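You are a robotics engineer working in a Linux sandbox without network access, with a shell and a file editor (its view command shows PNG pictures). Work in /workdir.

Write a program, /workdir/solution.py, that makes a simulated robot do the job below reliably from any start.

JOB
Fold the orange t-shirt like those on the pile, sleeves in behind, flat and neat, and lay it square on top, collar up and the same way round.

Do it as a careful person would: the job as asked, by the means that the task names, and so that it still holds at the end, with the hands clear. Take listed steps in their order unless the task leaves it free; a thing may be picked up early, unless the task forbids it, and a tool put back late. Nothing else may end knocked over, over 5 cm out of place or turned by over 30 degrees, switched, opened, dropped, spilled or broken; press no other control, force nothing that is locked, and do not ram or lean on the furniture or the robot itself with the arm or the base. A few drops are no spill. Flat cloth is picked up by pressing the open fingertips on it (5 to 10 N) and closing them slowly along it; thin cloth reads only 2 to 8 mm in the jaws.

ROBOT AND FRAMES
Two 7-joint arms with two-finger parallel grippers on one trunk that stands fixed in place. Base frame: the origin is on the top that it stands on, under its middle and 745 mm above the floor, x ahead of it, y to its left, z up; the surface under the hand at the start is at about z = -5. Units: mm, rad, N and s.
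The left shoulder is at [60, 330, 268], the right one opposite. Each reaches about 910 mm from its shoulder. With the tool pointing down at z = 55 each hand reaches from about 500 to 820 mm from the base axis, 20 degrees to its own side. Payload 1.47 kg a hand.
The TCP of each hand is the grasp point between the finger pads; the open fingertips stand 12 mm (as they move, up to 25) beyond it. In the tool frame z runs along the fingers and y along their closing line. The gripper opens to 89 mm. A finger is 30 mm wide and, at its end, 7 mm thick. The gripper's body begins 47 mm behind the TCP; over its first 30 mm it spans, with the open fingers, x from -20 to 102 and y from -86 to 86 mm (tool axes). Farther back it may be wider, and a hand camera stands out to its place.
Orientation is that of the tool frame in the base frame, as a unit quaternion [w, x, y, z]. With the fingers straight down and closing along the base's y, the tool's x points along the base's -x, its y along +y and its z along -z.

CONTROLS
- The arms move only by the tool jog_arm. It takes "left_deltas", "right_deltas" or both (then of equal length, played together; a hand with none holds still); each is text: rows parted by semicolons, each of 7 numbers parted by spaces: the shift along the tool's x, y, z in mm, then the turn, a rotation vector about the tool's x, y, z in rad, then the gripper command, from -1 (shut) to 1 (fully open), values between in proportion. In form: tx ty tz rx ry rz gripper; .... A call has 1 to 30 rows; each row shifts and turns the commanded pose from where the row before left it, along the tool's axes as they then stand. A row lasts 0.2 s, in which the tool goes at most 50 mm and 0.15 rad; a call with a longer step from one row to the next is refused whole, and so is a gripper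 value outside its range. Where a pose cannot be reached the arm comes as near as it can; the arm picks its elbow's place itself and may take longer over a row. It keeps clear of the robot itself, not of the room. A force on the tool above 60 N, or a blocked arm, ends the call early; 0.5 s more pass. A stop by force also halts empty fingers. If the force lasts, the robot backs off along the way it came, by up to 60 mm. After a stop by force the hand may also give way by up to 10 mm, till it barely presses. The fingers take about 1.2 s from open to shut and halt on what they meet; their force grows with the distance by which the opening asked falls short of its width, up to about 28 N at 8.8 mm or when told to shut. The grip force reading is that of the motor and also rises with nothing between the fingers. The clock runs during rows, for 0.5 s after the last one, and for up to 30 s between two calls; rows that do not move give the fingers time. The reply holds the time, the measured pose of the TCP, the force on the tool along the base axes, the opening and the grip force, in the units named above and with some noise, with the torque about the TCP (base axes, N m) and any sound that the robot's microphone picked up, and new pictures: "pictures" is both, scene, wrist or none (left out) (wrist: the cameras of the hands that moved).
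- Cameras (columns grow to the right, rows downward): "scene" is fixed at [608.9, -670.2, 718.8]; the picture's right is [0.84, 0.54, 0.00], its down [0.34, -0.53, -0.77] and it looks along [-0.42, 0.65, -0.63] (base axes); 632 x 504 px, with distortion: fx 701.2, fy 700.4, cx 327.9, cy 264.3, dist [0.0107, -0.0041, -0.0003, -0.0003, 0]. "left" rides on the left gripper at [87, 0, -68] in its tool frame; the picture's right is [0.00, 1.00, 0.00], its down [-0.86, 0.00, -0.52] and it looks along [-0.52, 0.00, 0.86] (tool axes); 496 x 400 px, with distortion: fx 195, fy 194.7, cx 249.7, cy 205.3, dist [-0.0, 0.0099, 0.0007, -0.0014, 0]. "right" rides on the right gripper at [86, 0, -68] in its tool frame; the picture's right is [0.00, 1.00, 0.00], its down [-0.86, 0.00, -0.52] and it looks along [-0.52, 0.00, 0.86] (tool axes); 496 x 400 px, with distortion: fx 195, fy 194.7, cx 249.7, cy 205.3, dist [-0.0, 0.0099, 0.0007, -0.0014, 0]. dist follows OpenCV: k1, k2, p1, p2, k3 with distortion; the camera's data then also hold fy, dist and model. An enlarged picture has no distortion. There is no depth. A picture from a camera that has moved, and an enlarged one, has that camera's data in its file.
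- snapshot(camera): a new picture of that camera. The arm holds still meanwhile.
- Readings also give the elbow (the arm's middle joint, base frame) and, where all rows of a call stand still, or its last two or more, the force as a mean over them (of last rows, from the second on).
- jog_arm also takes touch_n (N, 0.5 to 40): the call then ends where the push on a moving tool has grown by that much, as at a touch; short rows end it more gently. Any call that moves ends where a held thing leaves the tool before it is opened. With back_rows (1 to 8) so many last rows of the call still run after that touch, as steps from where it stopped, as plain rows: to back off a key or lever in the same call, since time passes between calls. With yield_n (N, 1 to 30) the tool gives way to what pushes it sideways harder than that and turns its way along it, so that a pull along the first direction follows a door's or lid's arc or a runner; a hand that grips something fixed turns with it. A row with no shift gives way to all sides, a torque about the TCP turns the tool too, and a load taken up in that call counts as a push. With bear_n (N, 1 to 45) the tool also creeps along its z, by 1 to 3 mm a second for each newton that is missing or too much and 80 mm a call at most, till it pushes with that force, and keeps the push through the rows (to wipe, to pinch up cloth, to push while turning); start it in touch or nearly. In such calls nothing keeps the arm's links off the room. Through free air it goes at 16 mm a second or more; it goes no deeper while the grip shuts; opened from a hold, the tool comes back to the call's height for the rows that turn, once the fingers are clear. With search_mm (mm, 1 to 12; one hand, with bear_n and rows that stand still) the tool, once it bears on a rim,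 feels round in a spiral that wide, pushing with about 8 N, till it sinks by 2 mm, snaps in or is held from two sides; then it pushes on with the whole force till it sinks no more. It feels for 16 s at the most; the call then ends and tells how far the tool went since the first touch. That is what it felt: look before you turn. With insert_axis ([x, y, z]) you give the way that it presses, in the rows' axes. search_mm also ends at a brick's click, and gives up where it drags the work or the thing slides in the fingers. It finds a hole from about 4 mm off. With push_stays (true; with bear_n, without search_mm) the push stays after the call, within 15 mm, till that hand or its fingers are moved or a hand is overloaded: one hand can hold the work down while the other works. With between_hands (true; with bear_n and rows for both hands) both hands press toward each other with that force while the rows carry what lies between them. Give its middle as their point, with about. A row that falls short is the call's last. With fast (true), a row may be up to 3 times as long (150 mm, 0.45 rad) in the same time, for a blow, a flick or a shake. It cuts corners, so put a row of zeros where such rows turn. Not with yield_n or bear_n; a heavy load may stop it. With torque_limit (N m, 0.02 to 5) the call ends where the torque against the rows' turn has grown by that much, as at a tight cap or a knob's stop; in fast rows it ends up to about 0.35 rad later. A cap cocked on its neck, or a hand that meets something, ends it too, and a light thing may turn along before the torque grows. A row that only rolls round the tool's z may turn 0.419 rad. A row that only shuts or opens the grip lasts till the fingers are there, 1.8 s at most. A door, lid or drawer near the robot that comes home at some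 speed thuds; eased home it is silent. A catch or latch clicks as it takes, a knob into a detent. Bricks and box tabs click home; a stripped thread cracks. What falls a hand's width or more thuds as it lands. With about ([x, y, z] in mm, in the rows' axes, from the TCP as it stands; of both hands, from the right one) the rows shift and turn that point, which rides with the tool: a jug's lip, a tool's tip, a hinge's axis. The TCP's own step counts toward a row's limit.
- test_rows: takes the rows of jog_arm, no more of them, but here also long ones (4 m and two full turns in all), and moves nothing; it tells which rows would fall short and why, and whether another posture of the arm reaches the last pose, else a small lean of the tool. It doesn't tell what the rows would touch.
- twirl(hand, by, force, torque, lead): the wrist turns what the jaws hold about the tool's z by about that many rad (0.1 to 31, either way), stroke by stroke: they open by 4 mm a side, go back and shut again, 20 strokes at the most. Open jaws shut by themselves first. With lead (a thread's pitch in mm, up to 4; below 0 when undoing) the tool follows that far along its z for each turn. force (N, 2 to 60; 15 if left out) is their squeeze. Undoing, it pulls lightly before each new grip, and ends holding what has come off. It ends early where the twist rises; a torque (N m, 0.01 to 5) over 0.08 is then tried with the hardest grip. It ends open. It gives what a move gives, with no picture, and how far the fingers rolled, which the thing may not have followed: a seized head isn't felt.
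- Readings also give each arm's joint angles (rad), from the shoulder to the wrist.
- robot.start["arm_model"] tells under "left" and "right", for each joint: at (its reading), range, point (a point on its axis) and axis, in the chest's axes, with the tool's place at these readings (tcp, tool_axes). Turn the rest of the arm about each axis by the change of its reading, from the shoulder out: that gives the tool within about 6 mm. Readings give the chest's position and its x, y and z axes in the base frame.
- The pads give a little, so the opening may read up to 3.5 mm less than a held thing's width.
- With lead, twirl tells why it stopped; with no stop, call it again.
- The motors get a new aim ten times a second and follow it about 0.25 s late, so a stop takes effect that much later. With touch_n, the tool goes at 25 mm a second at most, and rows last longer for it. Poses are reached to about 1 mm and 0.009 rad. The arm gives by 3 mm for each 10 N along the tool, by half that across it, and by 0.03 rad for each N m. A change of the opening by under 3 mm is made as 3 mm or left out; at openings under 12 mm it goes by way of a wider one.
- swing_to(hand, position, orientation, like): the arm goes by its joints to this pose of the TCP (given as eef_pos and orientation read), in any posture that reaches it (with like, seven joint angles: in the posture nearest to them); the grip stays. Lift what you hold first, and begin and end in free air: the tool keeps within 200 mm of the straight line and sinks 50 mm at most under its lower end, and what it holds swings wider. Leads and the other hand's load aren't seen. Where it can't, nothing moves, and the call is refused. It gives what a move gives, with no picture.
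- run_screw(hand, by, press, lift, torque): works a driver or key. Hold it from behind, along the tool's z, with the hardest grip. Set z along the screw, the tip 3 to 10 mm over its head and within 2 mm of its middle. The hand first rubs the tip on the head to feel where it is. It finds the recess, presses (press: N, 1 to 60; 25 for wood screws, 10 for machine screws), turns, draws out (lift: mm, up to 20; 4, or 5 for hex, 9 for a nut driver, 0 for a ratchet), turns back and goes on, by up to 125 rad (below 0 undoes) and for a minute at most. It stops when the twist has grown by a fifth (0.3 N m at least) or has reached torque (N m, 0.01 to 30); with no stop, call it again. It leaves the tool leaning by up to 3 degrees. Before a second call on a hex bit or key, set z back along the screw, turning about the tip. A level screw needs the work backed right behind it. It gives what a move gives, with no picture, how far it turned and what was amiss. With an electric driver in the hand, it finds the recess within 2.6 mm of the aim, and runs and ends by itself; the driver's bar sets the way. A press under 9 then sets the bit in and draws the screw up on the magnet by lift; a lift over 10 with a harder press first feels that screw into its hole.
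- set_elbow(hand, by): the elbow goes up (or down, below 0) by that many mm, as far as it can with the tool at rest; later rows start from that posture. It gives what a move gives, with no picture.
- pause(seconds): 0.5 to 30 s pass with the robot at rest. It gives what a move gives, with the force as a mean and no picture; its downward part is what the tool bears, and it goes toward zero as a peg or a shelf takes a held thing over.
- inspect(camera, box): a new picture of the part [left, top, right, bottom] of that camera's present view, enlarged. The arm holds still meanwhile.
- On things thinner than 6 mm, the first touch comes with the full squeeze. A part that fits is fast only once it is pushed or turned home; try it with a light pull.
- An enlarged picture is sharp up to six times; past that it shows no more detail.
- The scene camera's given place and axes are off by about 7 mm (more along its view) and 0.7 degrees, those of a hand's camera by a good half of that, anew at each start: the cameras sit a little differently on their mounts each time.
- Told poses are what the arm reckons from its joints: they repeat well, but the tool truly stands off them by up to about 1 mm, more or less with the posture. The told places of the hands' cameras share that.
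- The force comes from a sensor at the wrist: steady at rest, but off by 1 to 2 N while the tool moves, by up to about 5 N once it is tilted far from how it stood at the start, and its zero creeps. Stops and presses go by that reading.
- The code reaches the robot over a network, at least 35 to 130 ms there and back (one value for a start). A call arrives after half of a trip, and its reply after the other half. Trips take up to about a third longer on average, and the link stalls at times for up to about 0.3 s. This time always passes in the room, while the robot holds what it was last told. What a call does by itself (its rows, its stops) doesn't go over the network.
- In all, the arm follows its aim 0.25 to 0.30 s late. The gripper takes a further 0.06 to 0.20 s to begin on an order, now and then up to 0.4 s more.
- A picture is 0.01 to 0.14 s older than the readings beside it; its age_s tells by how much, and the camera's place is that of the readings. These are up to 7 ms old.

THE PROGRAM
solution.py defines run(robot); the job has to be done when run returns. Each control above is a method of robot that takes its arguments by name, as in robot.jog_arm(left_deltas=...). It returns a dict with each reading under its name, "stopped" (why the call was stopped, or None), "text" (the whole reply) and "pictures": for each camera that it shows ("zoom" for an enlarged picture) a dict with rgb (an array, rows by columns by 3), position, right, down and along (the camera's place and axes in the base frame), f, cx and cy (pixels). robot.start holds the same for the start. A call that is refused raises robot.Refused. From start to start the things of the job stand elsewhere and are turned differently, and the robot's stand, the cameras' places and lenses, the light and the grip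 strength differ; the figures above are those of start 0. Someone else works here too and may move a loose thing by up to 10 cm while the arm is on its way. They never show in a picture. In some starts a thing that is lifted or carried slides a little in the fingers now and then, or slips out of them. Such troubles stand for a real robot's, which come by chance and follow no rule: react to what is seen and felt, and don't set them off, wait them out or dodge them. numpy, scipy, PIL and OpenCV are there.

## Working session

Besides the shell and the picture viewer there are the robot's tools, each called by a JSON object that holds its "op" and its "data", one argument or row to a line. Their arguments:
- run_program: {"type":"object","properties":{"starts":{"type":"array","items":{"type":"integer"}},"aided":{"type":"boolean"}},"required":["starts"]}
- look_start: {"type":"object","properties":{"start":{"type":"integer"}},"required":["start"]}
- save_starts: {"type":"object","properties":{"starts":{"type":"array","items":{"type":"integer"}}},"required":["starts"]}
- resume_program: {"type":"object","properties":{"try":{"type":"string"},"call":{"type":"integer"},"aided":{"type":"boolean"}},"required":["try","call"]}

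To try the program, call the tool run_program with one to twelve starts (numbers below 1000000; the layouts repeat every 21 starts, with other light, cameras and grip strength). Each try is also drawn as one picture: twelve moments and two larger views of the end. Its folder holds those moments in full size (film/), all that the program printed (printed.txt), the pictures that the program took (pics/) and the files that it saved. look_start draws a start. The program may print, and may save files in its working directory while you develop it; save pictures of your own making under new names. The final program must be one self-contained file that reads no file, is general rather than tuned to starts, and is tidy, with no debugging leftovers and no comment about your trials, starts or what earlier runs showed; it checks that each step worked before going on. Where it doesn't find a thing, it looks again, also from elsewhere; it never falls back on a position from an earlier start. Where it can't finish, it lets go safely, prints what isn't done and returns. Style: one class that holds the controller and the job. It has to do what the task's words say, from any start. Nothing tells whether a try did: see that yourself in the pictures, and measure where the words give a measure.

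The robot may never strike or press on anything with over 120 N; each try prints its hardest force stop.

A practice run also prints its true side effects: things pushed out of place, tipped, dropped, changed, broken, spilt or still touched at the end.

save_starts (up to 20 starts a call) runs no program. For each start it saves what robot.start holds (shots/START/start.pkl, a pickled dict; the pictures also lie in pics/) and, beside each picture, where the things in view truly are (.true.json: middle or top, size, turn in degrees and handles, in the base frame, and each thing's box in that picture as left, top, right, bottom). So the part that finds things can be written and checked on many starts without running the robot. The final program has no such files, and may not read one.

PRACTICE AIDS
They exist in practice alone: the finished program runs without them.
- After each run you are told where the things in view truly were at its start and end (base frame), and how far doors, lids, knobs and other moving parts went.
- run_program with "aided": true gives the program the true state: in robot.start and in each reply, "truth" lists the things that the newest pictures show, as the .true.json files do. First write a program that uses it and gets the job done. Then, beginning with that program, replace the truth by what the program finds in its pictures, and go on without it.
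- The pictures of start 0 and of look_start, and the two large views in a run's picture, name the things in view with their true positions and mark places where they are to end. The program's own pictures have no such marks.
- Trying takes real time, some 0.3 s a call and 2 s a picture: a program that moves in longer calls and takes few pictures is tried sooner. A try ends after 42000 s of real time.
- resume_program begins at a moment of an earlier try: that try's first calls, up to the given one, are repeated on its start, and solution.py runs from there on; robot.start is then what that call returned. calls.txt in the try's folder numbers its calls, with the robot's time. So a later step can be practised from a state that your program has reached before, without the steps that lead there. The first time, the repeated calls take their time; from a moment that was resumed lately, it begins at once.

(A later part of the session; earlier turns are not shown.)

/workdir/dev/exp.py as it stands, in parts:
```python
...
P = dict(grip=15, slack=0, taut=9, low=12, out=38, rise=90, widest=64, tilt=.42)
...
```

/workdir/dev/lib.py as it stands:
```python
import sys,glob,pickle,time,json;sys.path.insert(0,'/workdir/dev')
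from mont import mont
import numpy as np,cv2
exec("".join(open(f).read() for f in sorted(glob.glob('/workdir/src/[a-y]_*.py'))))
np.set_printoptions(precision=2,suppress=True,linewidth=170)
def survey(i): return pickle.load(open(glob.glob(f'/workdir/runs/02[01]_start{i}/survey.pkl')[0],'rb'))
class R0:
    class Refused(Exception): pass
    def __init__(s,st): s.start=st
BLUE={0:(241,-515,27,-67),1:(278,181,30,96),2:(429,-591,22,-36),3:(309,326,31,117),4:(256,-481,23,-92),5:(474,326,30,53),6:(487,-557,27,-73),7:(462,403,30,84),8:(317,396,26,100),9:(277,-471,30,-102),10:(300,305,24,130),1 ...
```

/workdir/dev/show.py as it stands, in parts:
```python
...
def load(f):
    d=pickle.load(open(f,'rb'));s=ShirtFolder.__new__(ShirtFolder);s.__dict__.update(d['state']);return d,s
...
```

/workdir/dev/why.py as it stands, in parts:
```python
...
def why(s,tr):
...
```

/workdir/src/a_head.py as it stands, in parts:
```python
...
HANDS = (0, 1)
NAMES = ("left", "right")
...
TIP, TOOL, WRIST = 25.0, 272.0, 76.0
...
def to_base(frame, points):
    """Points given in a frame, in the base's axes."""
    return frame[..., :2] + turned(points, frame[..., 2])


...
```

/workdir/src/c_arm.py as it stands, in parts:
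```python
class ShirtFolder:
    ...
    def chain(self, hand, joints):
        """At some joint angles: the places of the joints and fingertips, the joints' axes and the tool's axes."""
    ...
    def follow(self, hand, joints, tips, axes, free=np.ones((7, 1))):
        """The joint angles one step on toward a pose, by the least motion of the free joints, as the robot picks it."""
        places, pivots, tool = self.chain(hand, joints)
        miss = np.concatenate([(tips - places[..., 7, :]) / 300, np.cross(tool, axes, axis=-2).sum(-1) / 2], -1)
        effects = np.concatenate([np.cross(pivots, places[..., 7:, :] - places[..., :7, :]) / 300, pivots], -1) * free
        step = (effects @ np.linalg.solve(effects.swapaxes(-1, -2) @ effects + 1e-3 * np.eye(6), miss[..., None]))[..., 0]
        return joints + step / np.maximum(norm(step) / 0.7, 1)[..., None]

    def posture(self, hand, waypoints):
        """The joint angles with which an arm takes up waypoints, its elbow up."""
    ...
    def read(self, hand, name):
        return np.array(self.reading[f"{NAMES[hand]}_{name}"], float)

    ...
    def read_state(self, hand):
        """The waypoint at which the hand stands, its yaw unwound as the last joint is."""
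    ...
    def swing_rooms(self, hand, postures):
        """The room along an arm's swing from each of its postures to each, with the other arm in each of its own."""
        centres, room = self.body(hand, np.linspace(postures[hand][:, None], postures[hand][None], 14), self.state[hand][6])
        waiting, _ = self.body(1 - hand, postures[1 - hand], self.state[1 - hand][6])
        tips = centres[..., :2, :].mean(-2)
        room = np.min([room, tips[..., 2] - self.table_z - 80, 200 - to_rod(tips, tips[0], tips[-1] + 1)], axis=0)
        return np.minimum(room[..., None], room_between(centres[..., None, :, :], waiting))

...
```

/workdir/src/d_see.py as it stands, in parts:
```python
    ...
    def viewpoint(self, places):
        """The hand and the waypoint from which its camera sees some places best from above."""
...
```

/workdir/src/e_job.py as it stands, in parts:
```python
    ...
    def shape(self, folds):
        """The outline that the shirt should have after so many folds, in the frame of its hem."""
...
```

```bash
cd /workdir && grep -E "^#(4[7-9]|50|10[4-9]|11[0-9]|12[0-2]|39[3-9]) " runs/063_start183/log.txt | cut -c1-330; python3 dev/show.py '063_start183/*_[tf]' 5 380
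```

```text
#47 [1944s t=231.9]   move<settle<approach<reach_for<reach_for  138 130 584 o=29.6 F=0 0 0 q=1.1 -0.4 0.0 1.3 0.0 2.3 1.6 | 237 -138 494 o=29.6 F=0 -0 0 q=0.8 -0.7 -0.0 1.9 0.0 1.8 -0.2
#48 [1947s t=234.8]   swing<swing<approach<reach_for<reach_for  138 130 584 o=29.6 F=0 0 0 q=1.1 -0.4 0.0 1.3 0.0 2.3 1.6 | 65 -44 123 o=29.6 F=0 0 0 q=1.7 -0.7 -0.2 3.0 -0.1 0.6 0.4
#49 [1950s t=237.6]   swing<swing<approach<reach_for<reach_for  237 170 124 o=29.6 F=1 -0 0 q=0.9 -0.9 -0.2 3.1 -0.2 0.8 1.8 | 66 -43 123 o=29.6 F=0 -0 0 q=1.7 -0.7 -0.2 3.0 -0.1 0.6 0.4
#50 [1951s t=238.8]   move<take_hold<turn_over  238 168 52 o=29.6 F=0 0 0 q=0.9 -0.5 -0.2 3.1 -0.2 0.5 1.8 | 66 -43 69 o=29.6 F=0 -0 0 q=1.7 -0.4 -0.3 3.1 -0.1 0.3 0.3 SHORT ["(row 3: the arm would meet the robot's body; short by 18.0 mm and 0.0 rad)"]
#50 [1951s t=238.8] TIGHT [ 92.  -4. 113.]
#50 [1951s t=238.8] TROUBLE turn_over: a move fell short
#104 [3066s t=None] LOOK 11_turn_over z=-0.9 own=[[289, -268, 10], [23, -125, 8], [164, 197, 13], [517, -2, 8]] neck=[338, 187, 2] open=0.96 top=21.0
#104 [3066s t=None] LIES 0 True miss=9 sur=11 up=False [ 152.86 -194.29    1.12]
#104 [3067s t=None] HOLD room=11 cost=30 1:[26.0, -108.0] yaw=0.9 tilt=0.02,0.51 j3=0.9 0:[130.0, 210.0] yaw=-2.0 tilt=0.07,0.51 j3=1.2
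#105 [3068s t=465.4]   move<settle<approach<reach_for<reach_for  206 2 494 o=30.0 F=-0 0 0 q=1.2 -0.4 0.0 1.7 -0.1 1.7 0.7 | 271 -261 444 o=26.4 F=0 0 -0 q=1.5 -1.0 -0.4 2.0 -0.4 2.0 -1.7
#106 [3069s t=465.4] REFUSED swing_to it found no way there; nothing moved
#107 [3070s t=467.3]   swing<swing<approach<reach_for<reach_for  210 1 494 o=30.0 F=-0 1 0 q=1.1 -0.2 -0.0 1.5 0.0 1.9 0.6 | 271 -261 444 o=26.4 F=0 -0 -0 q=1.5 -1.0 -0.4 2.0 -0.4 2.0 -1.7
#108 [3070s t=467.3] REFUSED swing_to it found no way there; nothing moved
#109 [3070s t=468.3]   swing<swing<approach<reach_for<reach_for  209 1 494 o=30.0 F=-0 1 0 q=1.1 -0.2 0.1 1.5 0.0 1.9 0.6 | 271 -261 444 o=26.4 F=0 -0 -0 q=1.5 -1.0 -0.4 2.0 -0.4 2.0 -1.7
#110 [3070s t=468.3] REFUSED swing_to it found no way there; nothing moved
#111 [3071s t=469.4]   swing<swing<approach<reach_for<reach_for  209 1 494 o=30.0 F=-0 1 0 q=1.1 -0.2 0.1 1.5 0.0 1.9 0.6 | 271 -261 444 o=26.4 F=0 -0 -0 q=1.4 -0.9 -0.4 2.0 -0.4 2.0 -1.7
#112 [3071s t=469.4] REFUSED swing_to it found no way there; nothing moved
#113 [3072s t=470.4]   swing<swing<approach<reach_for<reach_for  209 1 494 o=30.0 F=0 1 0 q=1.1 -0.2 0.1 1.5 0.0 1.9 0.6 | 271 -261 444 o=26.4 F=0 -0 -0 q=1.4 -1.0 -0.4 2.0 -0.4 2.0 -1.7
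#114 [3072s t=470.4] REFUSED swing_to it found no way there; nothing moved
#115 [3072s t=471.4]   swing<swing<approach<reach_for<reach_for  209 1 494 o=30.0 F=0 1 0 q=1.1 -0.2 0.1 1.5 0.0 1.9 0.6 | 271 -261 444 o=26.4 F=-0 -0 -0 q=1.4 -1.0 -0.4 2.0 -0.4 2.0 -1.7
#116 [3072s t=471.4] REFUSED swing_to it found no way there; nothing moved
#117 [3073s t=472.4]   swing<swing<approach<reach_for<reach_for  209 1 494 o=30.0 F=0 1 0 q=1.1 -0.2 0.1 1.5 0.0 1.9 0.6 | 271 -261 444 o=26.4 F=0 -0 -0 q=1.4 -1.0 -0.4 2.0 -0.4 2.0 -1.7
#118 [3073s t=472.4] REFUSED swing_to it found no way there; nothing moved
#119 [3073s t=473.6]   swing<swing<approach<reach_for<reach_for  207 2 494 o=30.0 F=0 0 0 q=1.1 -0.4 0.1 1.7 -0.1 1.7 0.6 | 271 -261 444 o=26.4 F=0 -0 -0 q=1.4 -1.0 -0.4 2.0 -0.4 2.0 -1.7
#120 [3074s t=473.6] REFUSED swing_to it found no way there; nothing moved
#121 [3074s t=474.6]   swing<swing<approach<reach_for<reach_for  207 3 494 o=30.0 F=-0 0 0 q=1.1 -0.4 0.1 1.7 -0.1 1.7 0.6 | 271 -261 444 o=26.4 F=0 -0 -0 q=1.4 -1.0 -0.4 2.0 -0.4 2.0 -1.7
#122 [3074s t=474.6] REFUSED swing_to it found no way there; nothing moved
#393 [3233s t=None] LOOK 13_fold z=-0.9 own=[[289, -268, 10], [23, -125, 8], [164, 197, 13], [517, -2, 8]] neck=[338, 187, 2] open=0.96 top=21.0
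#393 [3233s t=None] LIES 1 False miss=5 sur=108 up=False [ 150.39 -192.81    1.11]
#393 [3233s t=None] LIES 0 True miss=11 sur=9 up=False [ 153.27 -194.67    1.11]
#393 [3233s t=None] HOLD room=12 cost=25 1:[29.0, -107.0] yaw=0.9 tilt=0.02,0.42 j3=-0.8 0:[132.0, 208.0] yaw=1.2 tilt=0.05,0.52 j3=0.9
#394 [3234s t=722.4]   move<settle<approach<reach_for<reach_for  274 313 584 o=30.0 F=-1 0 0 q=0.1 -0.4 -0.0 1.3 -0.0 2.3 -1.0 | 240 -78 493 o=30.4 F=0 -0 0 q=0.9 -0.7 0.0 1.9 0.1 1.6 -0.1
#395 [3237s t=726.4]   swing<swing<approach<reach_for<reach_for  135 204 124 o=30.0 F=-1 0 0 q=0.1 -1.5 0.9 3.0 0.8 1.7 1.4 | 240 -78 493 o=30.4 F=0 -0 0 q=0.9 -0.7 0.0 1.9 0.1 1.6 -0.1
#396 [3239s t=729.1]   swing<swing<approach<reach_for<reach_for  135 204 124 o=30.0 F=-1 0 0 q=0.1 -1.5 0.9 3.0 0.8 1.7 1.4 | 28 -107 124 o=30.4 F=0 0 -0 q=2.5 -1.1 -0.9 2.9 -0.8 1.2 1.4
#397 [3243s t=731.2]   move<take_hold<fold_once  138 199 28 o=31.2 F=1 -1 5 q=0.5 -0.4 0.7 3.0 0.4 0.8 1.9 | 29 -106 28 o=30.4 F=1 0 0 q=2.7 -0.7 -1.3 3.0 -1.1 0.8 1.5
#398 [3272s t=734.6]   move<take_hold<fold_once  136 202 27 o=5.6 F=-4 1 16 q=0.5 -0.5 0.7 3.1 0.4 0.8 1.9 | 29 -106 27 o=2.9 F=1 -0 7 q=2.7 -0.7 -1.3 3.0 -1.1 0.8 1.5
#399 [3283s t=736.0]   move<fold_once STOP stopped in row 4 (left hand): the held thing left the tool; the commanded pose is now the measured one 161 195 76 o=0.0 F=-1 0 -0 q=0.5 -0.8 0.5 3.1 0.4 1.0 1.7 | 44 -114 58 o=2.9 F=0 0 -1 q=2.5 -0.9 -1.2 3.0 -1.0 1.0 1.3
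#399 [3283s t=736.0] TROUBLE fold_once: stopped in row 4 (left hand): the held thing left the tool; the commanded pose is now the measured one
```

View /workdir/dev/m.png

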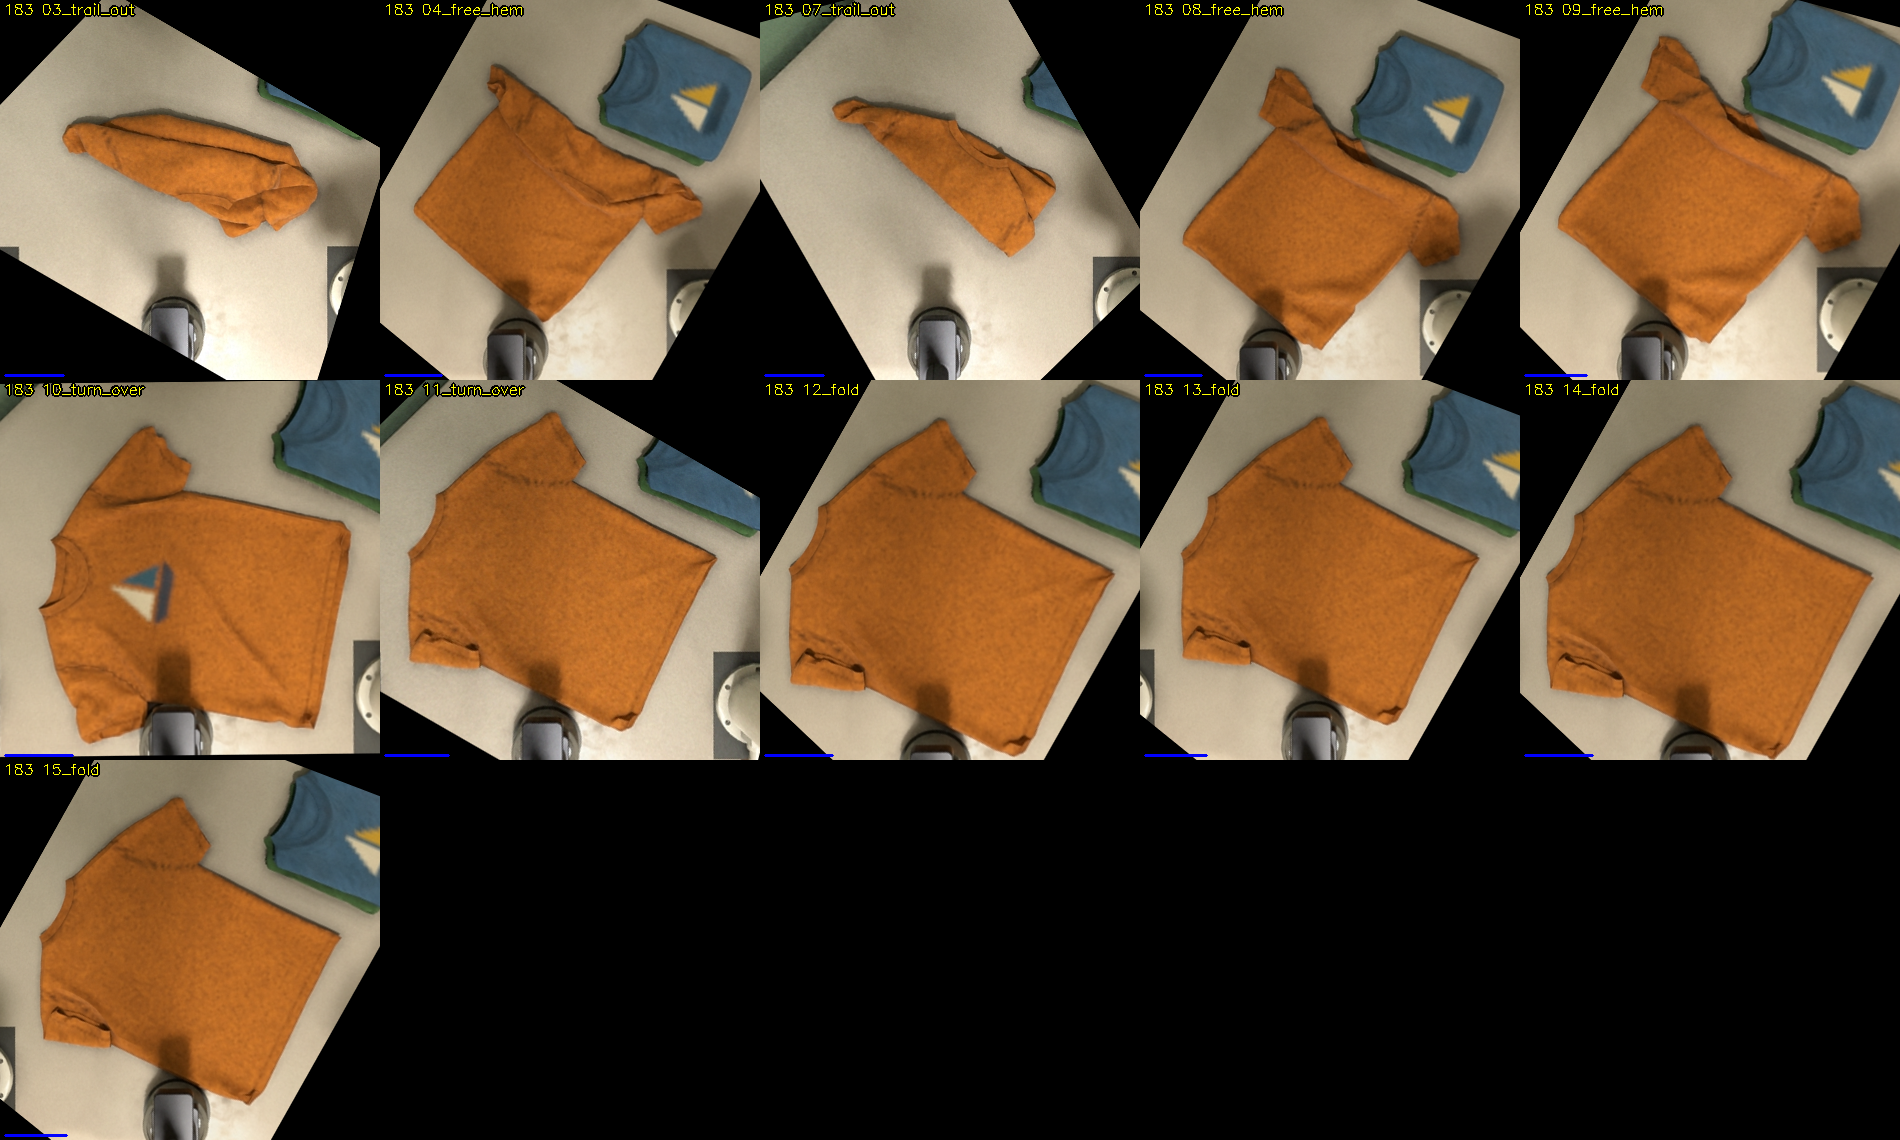

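```bash
cd /workdir && cat > /tmp/nw.py <<'E'
import sys;sys.path.insert(0,'/workdir/dev')
from show import *
exec(open('/workdir/dev/why.py').read())
d,s=load('/workdir/runs/063_start186/11_fold.pkl');s.lens=[pickle.load(open("/workdir/shots/0/start.pkl", "rb"))["pictures"][h] for h in NAMES]
Q=np.array([[0.1,0.3,-0.7,2.0,0.5,1.3,-0.7],[1.3,1.1,0.1,0.9,-0.4,0.7,1.5]]);T=np.array([[472,477,132],[300,448,124.]])
for h in HANDS:
    p,_,ax=s.chain(h,Q[h])
    for _ in range(5): Q[h]=s.follow(h,Q[h],T[h]+TIP*ax[:,2],ax)
    s.reading[NAMES[h]+'_joint angles']=Q[h];s.reading[NAMES[h]+'_eef_pos']=T[h];s.reading[NAMES[h]+'_orientation']=np.roll(Rotation.from_matrix(ax).as_quat(),1);s.reading[NAMES[h]+'_opening']=24
s.state=[s.read_state(h) for h in HANDS];print(s.state,s.frame)
hand,w=s.viewpoint(to_base(s.frame,s.shape(3))[::20]);print(hand,w)
goals=[w if h==hand else s.state[h] for h in HANDS]
stops=[s.stops(h,goals[h]) for h in HANDS];P=[np.vstack([Q[h],s.posture(h,stops[h][1:])]) for h in HANDS]
for h in HANDS:
    r=s.swing_rooms(h,P);print(h,r[0,0,0,0].round(),r.min(0)[0,:,0].round(),r.min(0)[0].max(-1).round());print(why(s,{h:np.array([s.state[h]]*2)}))
E
python3 /tmp/nw.py
```

```text
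[array([469.57, 466.61, 119.09,   0.14,  -0.1 ,  -0.43,  24.  ,  -0.68]), array([306.74, 458.  , 111.8 ,   0.07,   0.28,   0.42,  24.  ,   0.13])] [397.71 466.88   4.7 ]
0 [310.   377.35 470.     0.     0.     0.    89.     0.  ]
0 41.0 [ 41.  41.  41.  41.  41.  12.  41.  41.  21. -11. -25.  -0. -15. -21.] [57. 57. 57. 57. 57. 12. 57. 57. 57. 57. 57. 57. 57. 20.]

1 41.0 [  41.   41.  -51.    9.  -59.  -64.  -26.  -62. -157. -262. -376. -201. -349. -515.] [  48.   48.   48.   48.   48.  -25.  -26.  -62. -157. -262. -376. -201. -349. -515.]
```

```bash
cd /workdir && cat >> /tmp/nw.py <<'E'
r=s.swing_rooms(1,P).min(0).max(-1);print(r.round());print(stops[1],P[1]);print(s.walls)
E
python3 /tmp/nw.py | tail -42
```

```text
 [  48.   49.   49.   49.   49.  -25.  -26.  -65. -160. -265. -379. -201. -351. -517.]
 [  48.   49.   55.   55.   48.  -25.  -26.  -36. -131. -235. -350. -201. -327. -493.]
 [  48.   49.   55.   98.   50.  -25.  -26.  -34. -132. -239. -352. -201. -332. -499.]
 [  48.   49.   48.   50.   77.  -25.  -26.  -12. -110. -215. -329. -201. -319. -483.]
 [ -25.  -25.  -25.  -25.  -25.  -25.  -26.  -26.  -33. -120. -137. -201. -312. -299.]
 [ -26.  -26.  -26.  -26.  -26.  -26.  -26.  -26.  -33. -120. -137. -201. -312. -299.]
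 [ -62.  -65.  -37.  -34.  -12.  -26.  -26.   -7.  -33. -120. -137. -201. -312. -299.]
 [-157. -160. -131. -132. -110.  -33.  -33.  -33.  -33. -120. -137. -201. -312. -299.]
 [-262. -265. -235. -239. -216. -120. -120. -120. -120. -120. -137. -201. -312. -299.]
 [-377. -379. -350. -352. -329. -137. -137. -137. -137. -137. -132. -221. -312. -299.]
 [-201. -201. -201. -201. -201. -201. -201. -201. -201. -201. -221. -201. -312. -316.]
 [-349. -351. -328. -332. -319. -312. -312. -312. -312. -312. -312. -312. -312. -316.]
 [-516. -517. -494. -499. -484. -299. -299. -299. -299. -299. -299. -316. -316. -299.]]
[[ 306.74  458.    111.8     0.07    0.28    0.42   24.      0.13]
 [ 306.74  458.    111.8     0.07    0.28    0.42   24.      0.13]
 [ 306.74  458.    260.      0.07    0.28    0.42   24.      0.13]
 [ 306.74  458.    200.      0.07    0.      0.      0.      0.13]
 [ 306.74  458.    420.      0.07    0.      0.      0.      0.13]
 [ 137.81 -129.71  560.5     0.01    0.      0.      0.      0.  ]
 [ 232.35 -201.7   560.5    -0.55    0.      0.      0.      0.  ]
 [ 274.21 -312.92  560.5    -1.11    0.      0.      0.      0.  ]
 [ 250.6  -429.38  560.5    -1.67    0.      0.      0.      0.  ]
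 [ 168.74 -515.52  560.5    -2.23    0.      0.      0.      0.  ]
 [  53.62 -545.01  560.5    -2.79    0.      0.      0.      0.  ]
 [ 338.58 -617.04  505.     -1.99    0.      0.      0.      0.  ]
 [ 127.89 -724.28  505.     -2.59    0.      0.      0.      0.  ]
 [-106.56 -693.82  505.     -3.19    0.      0.      0.      0.  ]] [[ 1.25  1.11  0.13  0.81 -0.37  0.77  1.41]
 [ 1.24  1.07  0.13  0.9  -0.4   0.69  1.44]
 [ 1.24  0.87  0.13  0.9  -0.35  0.78  1.39]
 [ 1.2   0.94  0.13  0.91 -0.14  0.74  1.25]
 [ 1.2   0.69  0.13  0.89 -0.12  0.7   1.24]
 [ 1.2  -0.47  0.    1.39 -0.    2.22  1.19]
 [ 0.64 -0.47  0.    1.39 -0.    2.22  1.19]
 [ 0.08 -0.47  0.    1.39 -0.    2.22  1.19]
 [-0.48 -0.47  0.    1.39 -0.    2.22  1.19]
 [-1.04 -0.47  0.    1.39 -0.    2.22  1.19]
 [-1.6  -0.47  0.    1.39 -0.    2.22  1.19]
 [-0.8  -0.05  0.    1.22 -0.    1.97  1.19]
 [-1.4  -0.05  0.    1.22 -0.    1.97  1.19]
 [-2.   -0.05  0.    1.22 -0.    1.97  1.19]]
[[ -0.16  -0.99 483.15]
 [  0.99  -0.16 711.21]]
```

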